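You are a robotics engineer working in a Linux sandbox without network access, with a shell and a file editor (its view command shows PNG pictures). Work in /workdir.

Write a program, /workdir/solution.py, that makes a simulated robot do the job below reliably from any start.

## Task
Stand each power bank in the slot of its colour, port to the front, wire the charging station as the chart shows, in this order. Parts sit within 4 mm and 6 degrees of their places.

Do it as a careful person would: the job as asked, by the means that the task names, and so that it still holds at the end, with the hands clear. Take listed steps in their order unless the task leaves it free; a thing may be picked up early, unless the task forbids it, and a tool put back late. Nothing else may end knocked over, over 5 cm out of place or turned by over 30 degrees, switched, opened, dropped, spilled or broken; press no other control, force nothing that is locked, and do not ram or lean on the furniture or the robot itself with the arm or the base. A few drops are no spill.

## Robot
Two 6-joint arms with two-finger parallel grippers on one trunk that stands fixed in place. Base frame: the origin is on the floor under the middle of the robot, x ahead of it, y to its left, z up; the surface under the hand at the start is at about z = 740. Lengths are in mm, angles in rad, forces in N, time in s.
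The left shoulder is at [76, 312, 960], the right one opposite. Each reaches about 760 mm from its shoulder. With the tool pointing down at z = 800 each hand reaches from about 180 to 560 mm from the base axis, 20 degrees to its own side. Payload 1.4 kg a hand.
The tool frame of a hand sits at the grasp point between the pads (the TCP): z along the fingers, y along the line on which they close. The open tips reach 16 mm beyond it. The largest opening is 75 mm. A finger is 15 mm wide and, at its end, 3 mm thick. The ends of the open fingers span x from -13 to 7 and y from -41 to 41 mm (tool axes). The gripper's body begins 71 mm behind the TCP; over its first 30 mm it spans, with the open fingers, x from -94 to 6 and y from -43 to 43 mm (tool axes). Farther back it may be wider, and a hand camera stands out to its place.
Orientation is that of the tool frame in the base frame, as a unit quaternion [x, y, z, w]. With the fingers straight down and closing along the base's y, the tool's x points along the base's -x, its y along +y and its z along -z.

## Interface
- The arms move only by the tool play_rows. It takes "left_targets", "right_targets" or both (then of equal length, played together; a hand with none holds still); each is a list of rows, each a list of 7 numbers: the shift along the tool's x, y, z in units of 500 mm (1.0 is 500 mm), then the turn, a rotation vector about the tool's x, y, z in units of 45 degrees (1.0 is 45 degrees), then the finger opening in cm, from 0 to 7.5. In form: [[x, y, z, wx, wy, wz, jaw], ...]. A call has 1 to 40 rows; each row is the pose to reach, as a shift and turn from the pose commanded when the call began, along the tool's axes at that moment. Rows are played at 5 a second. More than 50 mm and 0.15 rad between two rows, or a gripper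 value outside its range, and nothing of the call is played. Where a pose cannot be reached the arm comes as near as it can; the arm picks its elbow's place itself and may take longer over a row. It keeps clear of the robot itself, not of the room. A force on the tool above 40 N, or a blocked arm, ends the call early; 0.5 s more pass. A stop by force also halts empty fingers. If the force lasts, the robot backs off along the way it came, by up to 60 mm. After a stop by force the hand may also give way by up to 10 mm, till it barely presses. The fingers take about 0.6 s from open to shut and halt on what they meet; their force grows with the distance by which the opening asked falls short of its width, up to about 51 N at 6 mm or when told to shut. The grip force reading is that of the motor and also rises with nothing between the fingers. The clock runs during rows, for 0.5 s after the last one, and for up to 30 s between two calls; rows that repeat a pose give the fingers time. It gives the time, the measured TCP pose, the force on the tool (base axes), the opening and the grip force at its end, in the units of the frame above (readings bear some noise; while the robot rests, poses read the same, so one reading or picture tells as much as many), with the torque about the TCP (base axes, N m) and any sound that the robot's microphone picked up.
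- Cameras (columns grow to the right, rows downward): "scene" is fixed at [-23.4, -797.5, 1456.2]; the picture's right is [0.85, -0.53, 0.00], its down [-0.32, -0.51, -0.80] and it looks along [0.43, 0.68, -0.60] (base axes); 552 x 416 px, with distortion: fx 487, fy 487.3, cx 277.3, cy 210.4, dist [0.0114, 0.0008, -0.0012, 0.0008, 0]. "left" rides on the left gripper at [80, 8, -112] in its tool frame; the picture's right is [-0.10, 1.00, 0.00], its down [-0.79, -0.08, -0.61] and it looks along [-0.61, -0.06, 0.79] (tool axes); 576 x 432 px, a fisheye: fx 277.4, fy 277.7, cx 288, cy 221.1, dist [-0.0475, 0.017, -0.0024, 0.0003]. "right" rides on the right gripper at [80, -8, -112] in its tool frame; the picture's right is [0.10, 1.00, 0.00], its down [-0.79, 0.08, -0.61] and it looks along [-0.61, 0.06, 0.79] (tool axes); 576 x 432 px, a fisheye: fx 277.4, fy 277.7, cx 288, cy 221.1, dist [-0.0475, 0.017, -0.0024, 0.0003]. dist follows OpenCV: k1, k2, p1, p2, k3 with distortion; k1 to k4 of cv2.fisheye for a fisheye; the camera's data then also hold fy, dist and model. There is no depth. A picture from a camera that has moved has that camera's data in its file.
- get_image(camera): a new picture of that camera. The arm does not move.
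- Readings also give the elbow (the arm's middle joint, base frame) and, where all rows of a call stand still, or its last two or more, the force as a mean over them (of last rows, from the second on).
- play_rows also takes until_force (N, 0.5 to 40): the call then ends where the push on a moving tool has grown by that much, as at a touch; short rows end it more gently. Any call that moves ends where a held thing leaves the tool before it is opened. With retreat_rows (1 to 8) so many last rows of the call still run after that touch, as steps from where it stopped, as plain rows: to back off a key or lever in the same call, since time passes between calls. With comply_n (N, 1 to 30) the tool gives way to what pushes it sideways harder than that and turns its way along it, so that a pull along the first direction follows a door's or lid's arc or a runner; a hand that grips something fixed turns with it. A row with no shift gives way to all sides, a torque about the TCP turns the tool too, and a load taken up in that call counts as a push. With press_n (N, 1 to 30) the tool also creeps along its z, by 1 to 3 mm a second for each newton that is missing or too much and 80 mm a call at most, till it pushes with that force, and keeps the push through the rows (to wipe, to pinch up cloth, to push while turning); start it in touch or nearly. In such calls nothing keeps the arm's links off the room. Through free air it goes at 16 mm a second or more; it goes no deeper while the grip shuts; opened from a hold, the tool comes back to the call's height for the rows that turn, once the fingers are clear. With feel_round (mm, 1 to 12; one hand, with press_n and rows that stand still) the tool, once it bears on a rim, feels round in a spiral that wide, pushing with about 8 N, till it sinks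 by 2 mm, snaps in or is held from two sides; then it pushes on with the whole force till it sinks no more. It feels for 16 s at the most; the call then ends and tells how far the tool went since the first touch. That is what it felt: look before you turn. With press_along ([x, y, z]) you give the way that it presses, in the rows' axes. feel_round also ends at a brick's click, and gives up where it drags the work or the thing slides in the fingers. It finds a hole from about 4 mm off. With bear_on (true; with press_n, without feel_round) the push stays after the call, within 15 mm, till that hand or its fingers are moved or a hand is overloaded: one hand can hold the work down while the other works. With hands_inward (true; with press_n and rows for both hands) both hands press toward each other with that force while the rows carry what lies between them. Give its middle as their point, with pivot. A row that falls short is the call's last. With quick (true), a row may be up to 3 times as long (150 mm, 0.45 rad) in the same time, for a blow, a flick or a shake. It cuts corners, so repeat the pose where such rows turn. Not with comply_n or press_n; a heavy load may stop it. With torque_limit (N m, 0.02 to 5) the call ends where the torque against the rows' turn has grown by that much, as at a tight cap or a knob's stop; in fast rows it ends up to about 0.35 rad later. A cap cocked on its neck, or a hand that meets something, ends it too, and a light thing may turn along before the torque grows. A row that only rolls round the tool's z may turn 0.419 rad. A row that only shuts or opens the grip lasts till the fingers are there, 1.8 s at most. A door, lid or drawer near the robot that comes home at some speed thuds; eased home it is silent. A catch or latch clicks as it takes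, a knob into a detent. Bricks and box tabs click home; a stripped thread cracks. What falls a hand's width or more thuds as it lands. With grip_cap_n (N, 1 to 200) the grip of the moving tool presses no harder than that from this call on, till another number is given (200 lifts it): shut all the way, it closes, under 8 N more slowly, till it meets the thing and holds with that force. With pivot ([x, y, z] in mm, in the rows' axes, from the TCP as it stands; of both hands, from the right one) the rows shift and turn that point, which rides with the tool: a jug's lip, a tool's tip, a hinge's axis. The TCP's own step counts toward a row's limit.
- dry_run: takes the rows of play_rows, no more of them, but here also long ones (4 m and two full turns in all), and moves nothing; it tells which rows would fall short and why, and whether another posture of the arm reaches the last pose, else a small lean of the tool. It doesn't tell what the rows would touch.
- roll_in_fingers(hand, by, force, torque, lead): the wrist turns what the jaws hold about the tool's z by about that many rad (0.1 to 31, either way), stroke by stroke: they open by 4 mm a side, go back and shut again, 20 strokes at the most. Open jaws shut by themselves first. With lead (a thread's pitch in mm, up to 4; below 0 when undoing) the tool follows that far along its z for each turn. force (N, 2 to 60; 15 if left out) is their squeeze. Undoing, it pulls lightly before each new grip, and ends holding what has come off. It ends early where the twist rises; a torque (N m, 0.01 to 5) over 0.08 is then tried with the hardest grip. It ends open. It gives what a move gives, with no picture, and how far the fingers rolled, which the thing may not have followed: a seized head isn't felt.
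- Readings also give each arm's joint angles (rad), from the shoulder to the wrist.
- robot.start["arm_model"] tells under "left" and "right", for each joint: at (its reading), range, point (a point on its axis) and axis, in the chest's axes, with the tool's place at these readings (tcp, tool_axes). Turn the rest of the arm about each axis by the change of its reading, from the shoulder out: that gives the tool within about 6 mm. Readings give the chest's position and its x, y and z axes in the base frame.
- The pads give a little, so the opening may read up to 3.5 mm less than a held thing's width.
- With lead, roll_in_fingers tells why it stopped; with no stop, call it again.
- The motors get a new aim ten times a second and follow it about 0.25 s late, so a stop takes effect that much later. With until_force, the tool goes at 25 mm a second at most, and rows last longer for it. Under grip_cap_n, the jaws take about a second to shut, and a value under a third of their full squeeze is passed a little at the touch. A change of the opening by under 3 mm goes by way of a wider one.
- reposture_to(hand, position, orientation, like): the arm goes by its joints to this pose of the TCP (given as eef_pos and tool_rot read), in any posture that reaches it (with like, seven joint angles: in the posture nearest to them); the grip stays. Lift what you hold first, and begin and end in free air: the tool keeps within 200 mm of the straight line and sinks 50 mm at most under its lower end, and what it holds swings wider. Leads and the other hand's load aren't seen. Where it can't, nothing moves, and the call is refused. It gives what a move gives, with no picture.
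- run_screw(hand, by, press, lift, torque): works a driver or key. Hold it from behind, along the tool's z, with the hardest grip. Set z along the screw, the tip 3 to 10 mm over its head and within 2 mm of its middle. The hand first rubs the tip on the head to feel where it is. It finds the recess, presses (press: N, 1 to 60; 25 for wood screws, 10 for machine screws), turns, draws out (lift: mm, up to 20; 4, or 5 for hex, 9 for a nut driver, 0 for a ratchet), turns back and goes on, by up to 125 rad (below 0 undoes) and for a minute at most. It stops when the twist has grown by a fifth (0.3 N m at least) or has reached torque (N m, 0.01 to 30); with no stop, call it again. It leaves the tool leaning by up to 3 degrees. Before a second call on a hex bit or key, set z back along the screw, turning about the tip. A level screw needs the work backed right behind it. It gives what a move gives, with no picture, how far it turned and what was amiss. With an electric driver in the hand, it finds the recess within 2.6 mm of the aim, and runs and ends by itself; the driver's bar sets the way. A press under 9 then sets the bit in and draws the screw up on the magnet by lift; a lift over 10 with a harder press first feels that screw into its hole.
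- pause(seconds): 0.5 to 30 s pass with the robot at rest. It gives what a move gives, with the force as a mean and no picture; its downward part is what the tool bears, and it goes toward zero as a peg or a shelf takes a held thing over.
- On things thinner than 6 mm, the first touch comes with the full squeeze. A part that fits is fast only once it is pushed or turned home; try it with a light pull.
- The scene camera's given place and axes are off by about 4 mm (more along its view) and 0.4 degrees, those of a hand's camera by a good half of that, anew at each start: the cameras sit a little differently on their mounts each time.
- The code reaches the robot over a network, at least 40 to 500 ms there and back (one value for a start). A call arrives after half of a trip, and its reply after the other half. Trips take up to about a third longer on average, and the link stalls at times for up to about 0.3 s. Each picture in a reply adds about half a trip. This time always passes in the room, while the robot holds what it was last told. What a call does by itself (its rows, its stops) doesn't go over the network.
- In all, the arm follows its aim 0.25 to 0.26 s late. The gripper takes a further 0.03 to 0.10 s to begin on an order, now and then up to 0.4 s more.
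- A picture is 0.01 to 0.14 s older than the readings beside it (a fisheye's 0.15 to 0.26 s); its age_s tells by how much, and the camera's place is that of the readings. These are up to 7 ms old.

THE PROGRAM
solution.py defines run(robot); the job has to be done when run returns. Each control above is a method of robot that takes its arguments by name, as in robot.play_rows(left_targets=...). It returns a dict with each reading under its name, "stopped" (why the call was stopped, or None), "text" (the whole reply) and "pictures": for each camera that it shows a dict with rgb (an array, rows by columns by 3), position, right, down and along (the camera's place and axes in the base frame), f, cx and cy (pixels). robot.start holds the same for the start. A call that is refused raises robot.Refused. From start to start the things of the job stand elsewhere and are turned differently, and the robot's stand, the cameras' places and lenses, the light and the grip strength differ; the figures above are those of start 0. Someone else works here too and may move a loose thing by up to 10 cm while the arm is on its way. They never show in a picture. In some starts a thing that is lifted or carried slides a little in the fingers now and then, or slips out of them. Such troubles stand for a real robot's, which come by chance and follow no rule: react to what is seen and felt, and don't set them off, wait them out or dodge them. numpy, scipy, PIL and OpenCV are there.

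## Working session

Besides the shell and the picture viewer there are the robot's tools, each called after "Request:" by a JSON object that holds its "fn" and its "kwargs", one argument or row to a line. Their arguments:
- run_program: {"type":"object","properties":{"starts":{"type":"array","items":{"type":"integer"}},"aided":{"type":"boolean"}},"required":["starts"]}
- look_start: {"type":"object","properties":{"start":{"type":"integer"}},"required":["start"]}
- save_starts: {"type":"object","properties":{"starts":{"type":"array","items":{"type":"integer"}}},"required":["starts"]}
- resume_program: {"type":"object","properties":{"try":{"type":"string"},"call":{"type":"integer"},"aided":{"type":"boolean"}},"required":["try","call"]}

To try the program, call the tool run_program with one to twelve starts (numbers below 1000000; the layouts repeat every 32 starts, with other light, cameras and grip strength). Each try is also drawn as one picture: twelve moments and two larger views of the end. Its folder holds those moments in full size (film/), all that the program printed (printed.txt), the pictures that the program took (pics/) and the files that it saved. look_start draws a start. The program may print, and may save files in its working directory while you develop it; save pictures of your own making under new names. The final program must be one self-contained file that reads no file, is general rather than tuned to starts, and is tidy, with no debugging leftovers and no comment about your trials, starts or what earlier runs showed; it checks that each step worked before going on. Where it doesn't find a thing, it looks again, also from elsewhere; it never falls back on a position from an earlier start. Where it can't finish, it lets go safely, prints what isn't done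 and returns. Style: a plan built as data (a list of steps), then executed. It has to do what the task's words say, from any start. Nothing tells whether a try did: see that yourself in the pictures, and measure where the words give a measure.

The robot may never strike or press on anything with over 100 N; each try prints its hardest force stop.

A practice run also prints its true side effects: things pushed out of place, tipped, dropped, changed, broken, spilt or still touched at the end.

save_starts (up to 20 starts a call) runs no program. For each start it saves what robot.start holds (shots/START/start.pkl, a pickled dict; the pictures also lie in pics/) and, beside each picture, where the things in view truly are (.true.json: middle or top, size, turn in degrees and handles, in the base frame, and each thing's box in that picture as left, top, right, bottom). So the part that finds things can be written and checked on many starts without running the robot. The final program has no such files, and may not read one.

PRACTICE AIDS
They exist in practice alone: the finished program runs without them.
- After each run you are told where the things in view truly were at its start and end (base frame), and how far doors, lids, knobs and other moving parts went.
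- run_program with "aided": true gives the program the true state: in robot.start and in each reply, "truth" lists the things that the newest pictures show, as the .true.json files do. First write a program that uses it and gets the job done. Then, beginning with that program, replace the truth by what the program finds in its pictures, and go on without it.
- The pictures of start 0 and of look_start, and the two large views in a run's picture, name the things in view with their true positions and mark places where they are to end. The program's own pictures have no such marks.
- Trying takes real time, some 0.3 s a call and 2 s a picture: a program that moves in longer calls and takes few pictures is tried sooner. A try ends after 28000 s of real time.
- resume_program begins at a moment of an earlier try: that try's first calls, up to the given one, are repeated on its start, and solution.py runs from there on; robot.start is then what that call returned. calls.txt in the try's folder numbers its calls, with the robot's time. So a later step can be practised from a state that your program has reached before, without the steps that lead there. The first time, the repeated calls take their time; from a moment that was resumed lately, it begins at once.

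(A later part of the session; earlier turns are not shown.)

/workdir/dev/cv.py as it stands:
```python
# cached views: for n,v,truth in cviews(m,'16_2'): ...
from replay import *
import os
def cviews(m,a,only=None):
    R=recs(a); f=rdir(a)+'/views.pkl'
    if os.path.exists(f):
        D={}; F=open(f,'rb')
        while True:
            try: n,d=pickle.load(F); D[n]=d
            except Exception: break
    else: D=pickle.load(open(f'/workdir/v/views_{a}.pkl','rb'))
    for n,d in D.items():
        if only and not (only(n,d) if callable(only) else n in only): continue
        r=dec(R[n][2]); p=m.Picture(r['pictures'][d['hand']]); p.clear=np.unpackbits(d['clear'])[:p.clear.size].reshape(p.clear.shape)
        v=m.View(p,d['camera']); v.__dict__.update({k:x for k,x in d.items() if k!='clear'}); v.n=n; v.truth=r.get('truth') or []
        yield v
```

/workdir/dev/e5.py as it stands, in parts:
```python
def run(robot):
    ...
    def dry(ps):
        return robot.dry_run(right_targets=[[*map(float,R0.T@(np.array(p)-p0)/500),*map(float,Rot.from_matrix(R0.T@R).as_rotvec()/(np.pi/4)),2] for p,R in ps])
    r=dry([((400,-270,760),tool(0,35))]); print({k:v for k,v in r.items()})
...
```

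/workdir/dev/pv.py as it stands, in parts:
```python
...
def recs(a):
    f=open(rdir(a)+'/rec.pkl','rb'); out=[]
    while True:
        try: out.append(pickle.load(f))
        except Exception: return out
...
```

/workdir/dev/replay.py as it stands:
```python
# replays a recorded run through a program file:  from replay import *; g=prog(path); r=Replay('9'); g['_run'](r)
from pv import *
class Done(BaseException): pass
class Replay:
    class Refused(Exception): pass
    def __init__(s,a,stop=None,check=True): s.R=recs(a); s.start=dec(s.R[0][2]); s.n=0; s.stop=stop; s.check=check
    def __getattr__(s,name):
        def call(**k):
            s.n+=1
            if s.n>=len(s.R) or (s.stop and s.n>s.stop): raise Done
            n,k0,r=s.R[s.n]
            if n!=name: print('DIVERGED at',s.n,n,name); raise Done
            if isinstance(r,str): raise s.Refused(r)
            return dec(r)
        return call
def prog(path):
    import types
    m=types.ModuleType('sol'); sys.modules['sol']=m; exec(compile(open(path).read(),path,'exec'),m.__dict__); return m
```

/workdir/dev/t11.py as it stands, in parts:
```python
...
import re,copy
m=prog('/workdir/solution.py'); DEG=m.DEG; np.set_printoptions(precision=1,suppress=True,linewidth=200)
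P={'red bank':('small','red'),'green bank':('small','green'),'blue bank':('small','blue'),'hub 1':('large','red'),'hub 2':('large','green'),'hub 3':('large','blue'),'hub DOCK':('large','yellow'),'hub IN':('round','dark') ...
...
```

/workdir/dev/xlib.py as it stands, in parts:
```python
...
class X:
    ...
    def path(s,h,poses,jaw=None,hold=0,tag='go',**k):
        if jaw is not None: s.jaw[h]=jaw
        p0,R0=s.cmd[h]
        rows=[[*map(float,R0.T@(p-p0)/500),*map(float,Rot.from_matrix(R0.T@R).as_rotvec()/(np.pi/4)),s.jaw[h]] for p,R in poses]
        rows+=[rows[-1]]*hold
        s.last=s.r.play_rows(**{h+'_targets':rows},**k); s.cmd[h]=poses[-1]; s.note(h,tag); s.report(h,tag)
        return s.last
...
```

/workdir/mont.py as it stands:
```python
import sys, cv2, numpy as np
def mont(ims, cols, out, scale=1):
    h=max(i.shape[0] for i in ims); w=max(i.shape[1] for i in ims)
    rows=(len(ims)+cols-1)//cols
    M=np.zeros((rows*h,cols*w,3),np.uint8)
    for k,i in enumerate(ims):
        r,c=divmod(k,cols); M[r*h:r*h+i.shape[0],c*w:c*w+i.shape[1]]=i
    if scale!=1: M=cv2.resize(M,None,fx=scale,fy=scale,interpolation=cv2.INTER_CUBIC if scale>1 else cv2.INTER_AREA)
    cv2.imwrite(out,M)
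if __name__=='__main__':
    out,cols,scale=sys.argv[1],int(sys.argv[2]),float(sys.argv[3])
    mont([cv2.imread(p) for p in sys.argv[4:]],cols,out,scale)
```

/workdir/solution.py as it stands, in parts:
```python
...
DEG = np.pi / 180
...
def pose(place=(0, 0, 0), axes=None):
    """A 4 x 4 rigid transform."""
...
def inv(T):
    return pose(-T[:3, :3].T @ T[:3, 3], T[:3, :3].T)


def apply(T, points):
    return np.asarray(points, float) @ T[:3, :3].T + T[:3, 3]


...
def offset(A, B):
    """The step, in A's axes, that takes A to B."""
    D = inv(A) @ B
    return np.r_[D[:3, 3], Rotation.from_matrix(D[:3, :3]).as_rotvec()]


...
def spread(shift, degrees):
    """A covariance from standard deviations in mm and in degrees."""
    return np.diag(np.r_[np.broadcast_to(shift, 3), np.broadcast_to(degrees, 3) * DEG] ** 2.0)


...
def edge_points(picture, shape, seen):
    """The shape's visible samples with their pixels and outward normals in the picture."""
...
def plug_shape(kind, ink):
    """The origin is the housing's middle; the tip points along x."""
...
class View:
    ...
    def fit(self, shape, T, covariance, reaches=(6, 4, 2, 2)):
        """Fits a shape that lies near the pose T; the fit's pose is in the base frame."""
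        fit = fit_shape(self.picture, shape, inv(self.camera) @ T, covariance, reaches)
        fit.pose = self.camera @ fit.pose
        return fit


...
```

View /workdir/v/a.png

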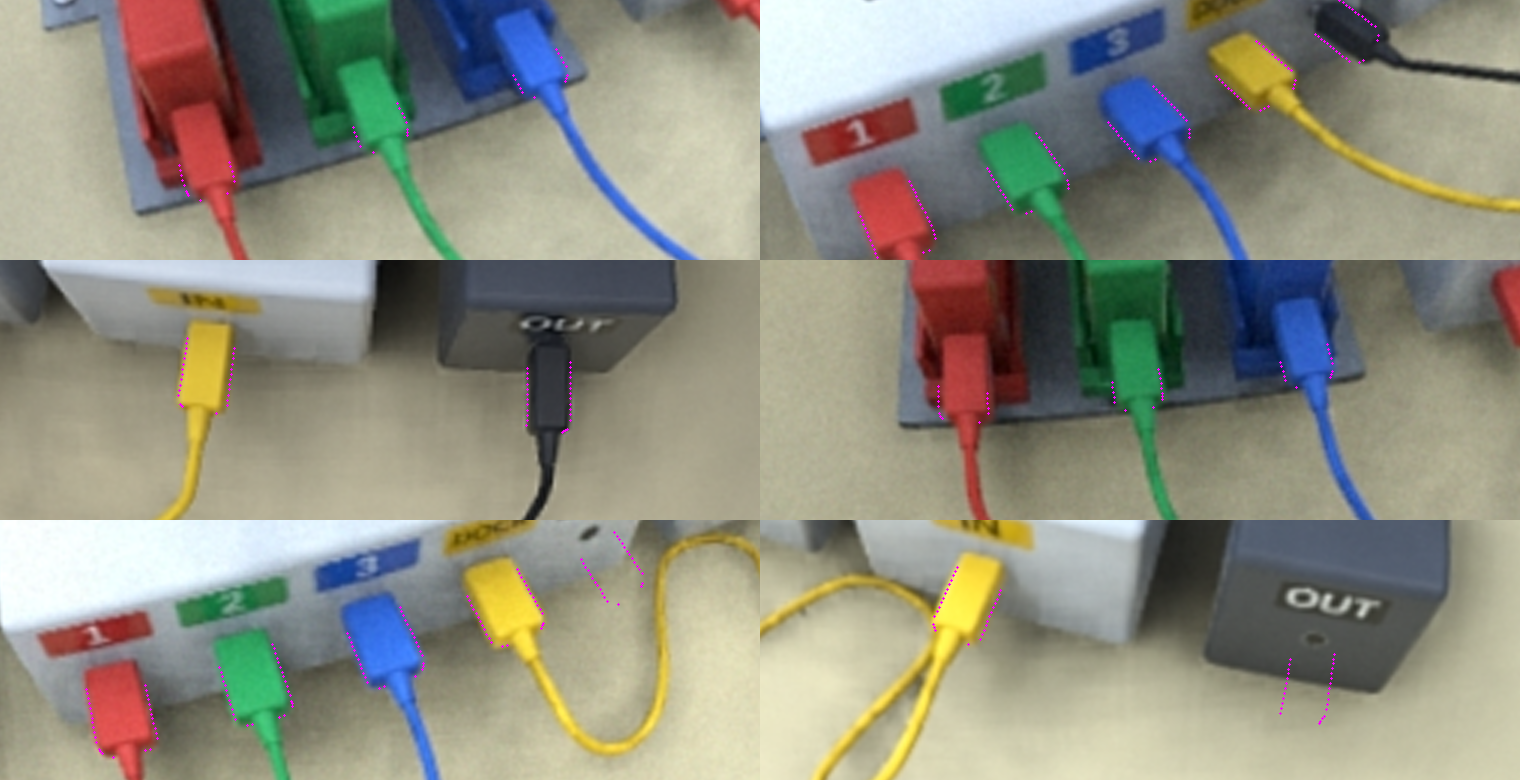

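```bash
cd /workdir && python3 dev/pv.py 17_8 3 1 - 599 601 607 609 622 625; ls runs/017_start8 runs/017_start8/film; python3 - <<'E'
import sys; sys.path.insert(0,'dev')
from pv import *
R=recs('17_8')
for i in range(593,628):
    r=R[i][2]
    if R[i][0]=='get_image': print(i,[(t['name'],t['centre'],t['yaw'],t['tilt']) for t in r['truth'] if 'round' in t['name']])
E
```

```text
runs/017_start8:
calls.txt
film
film.png
log.txt
pics
printed.txt
rec.pkl
solution.py
views.pkl

runs/017_start8/film:
00_0s.png
01_45s.png
02_96s.png
03_142s.png
04_209s.png
05_295s.png
06_468s.png
07_652s.png
08_805s.png
09_951s.png
10_1174s.png
11_1316s.png
599 []
601 []
607 []
609 []
620 []
622 []
625 []
```

View /workdir/v/a.png

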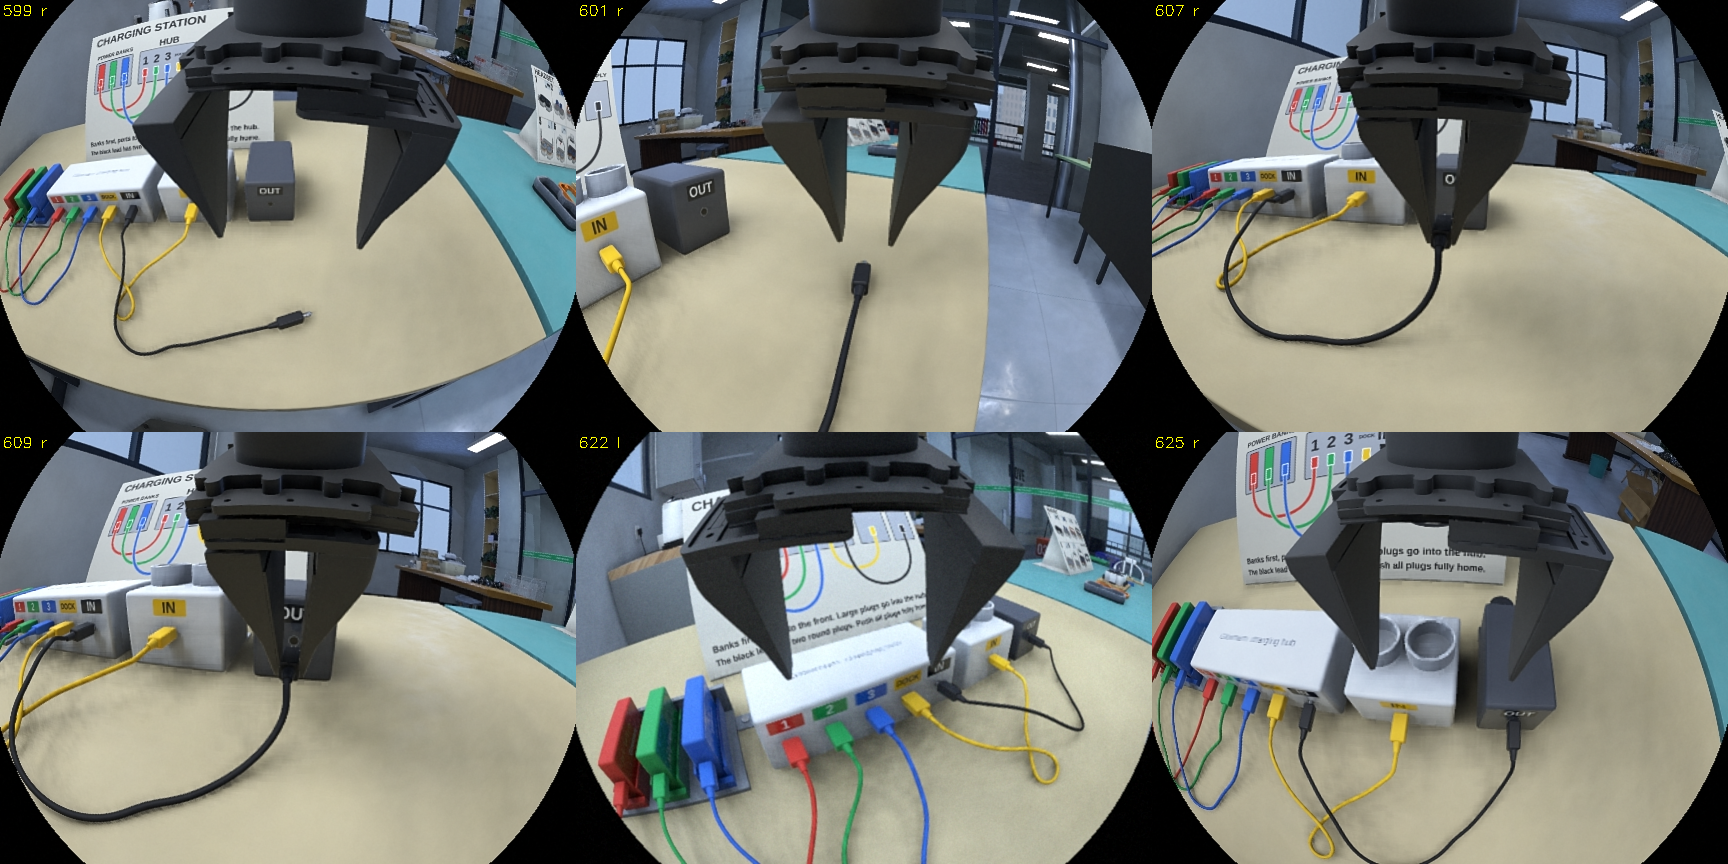

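```bash
cd /workdir && cat > dev/t12.py <<'E'
from cv import *
import re,copy
m=prog('/workdir/solution.py'); DEG=m.DEG; np.set_printoptions(precision=1,suppress=True,linewidth=200)
ims=[]
for v in cviews(m,'17_8',(599,607,609,622,625)):
    z=8; im=cv2.resize(v.picture.rgb.astype(np.uint8),None,fx=z,fy=z,interpolation=cv2.INTER_CUBIC)
    seat=v.W@m.pose((-13,-76,32)); sh=m.plug_shape('round','dark')
    f=max((v.fit(sh,seat@m.pose((b,0,0)),m.spread((3,2,2),(10,5,5)),(4,3,2,2)) for b in(0,-3,-6)),key=lambda f:f.share); o=m.offset(seat,f.pose); print(v.n,round(f.share,2),o[:3],o[3:]/DEG)
    ids,pts,px,nn=m.edge_points(v.picture,sh,m.inv(v.camera)@seat)
    for p in px: cv2.circle(im,tuple(((p+.5)*z).astype(int)),1,(255,0,255),-1)
    c0=(px.mean(0)*z).astype(int); ims.append(im[c0[1]-170:c0[1]+170,max(0,c0[0]-170):c0[0]+170][::-1,::-1,::-1].copy()); W=v.W
mont(ims,5,'/workdir/v/a.png')
R=recs('17_8')
for i in range(604,607):
    n,k,r=R[i]; p=R[i-1][2]; T=m.pose(p['right_eef_pos'],m.Rotation.from_quat(p['right_tool_rot']).as_matrix())
    print(i,[tuple(m.apply(m.inv(W)@T,np.array(x[:3])*500).round().astype(int).tolist()) for x in k['right_targets'][::3]])
E
python3 dev/t12.py
```

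```text
599 0.89 [-1.2 -1.  -0.2] [ 2.9 -1.2  1.1]
607 0.91 [-3.9 -0.8  0.9] [ 3.1  1.7 -0.1]
609 0.82 [-2.1  0.8  0.3] [ 4.8  1.3 -0.5]
622 0.84 [-3.5 -1.3  0.6] [3.6 3.2 1.2]
625 0.82 [-3.5  0.7 -0.1] [ 6.8 -0.2  0.8]
604 [(-133, -271, 42), (-135, -265, 64)]
605 [(-140, -261, 74), (-136, -262, 128), (-139, -263, 189), (-144, -264, 257), (-147, -264, 346), (-132, -260, 336), (-129, -261, 335), (-121, -266, 337), (-109, -274, 342), (-115, -272, 286), (-115, -271, 221), (-117, -269, 167), (-118, -268, 111), (-125, -266, 59)]
606 [(-125, -263, 63), (-126, -263, 55), (-126, -263, 55)]
```

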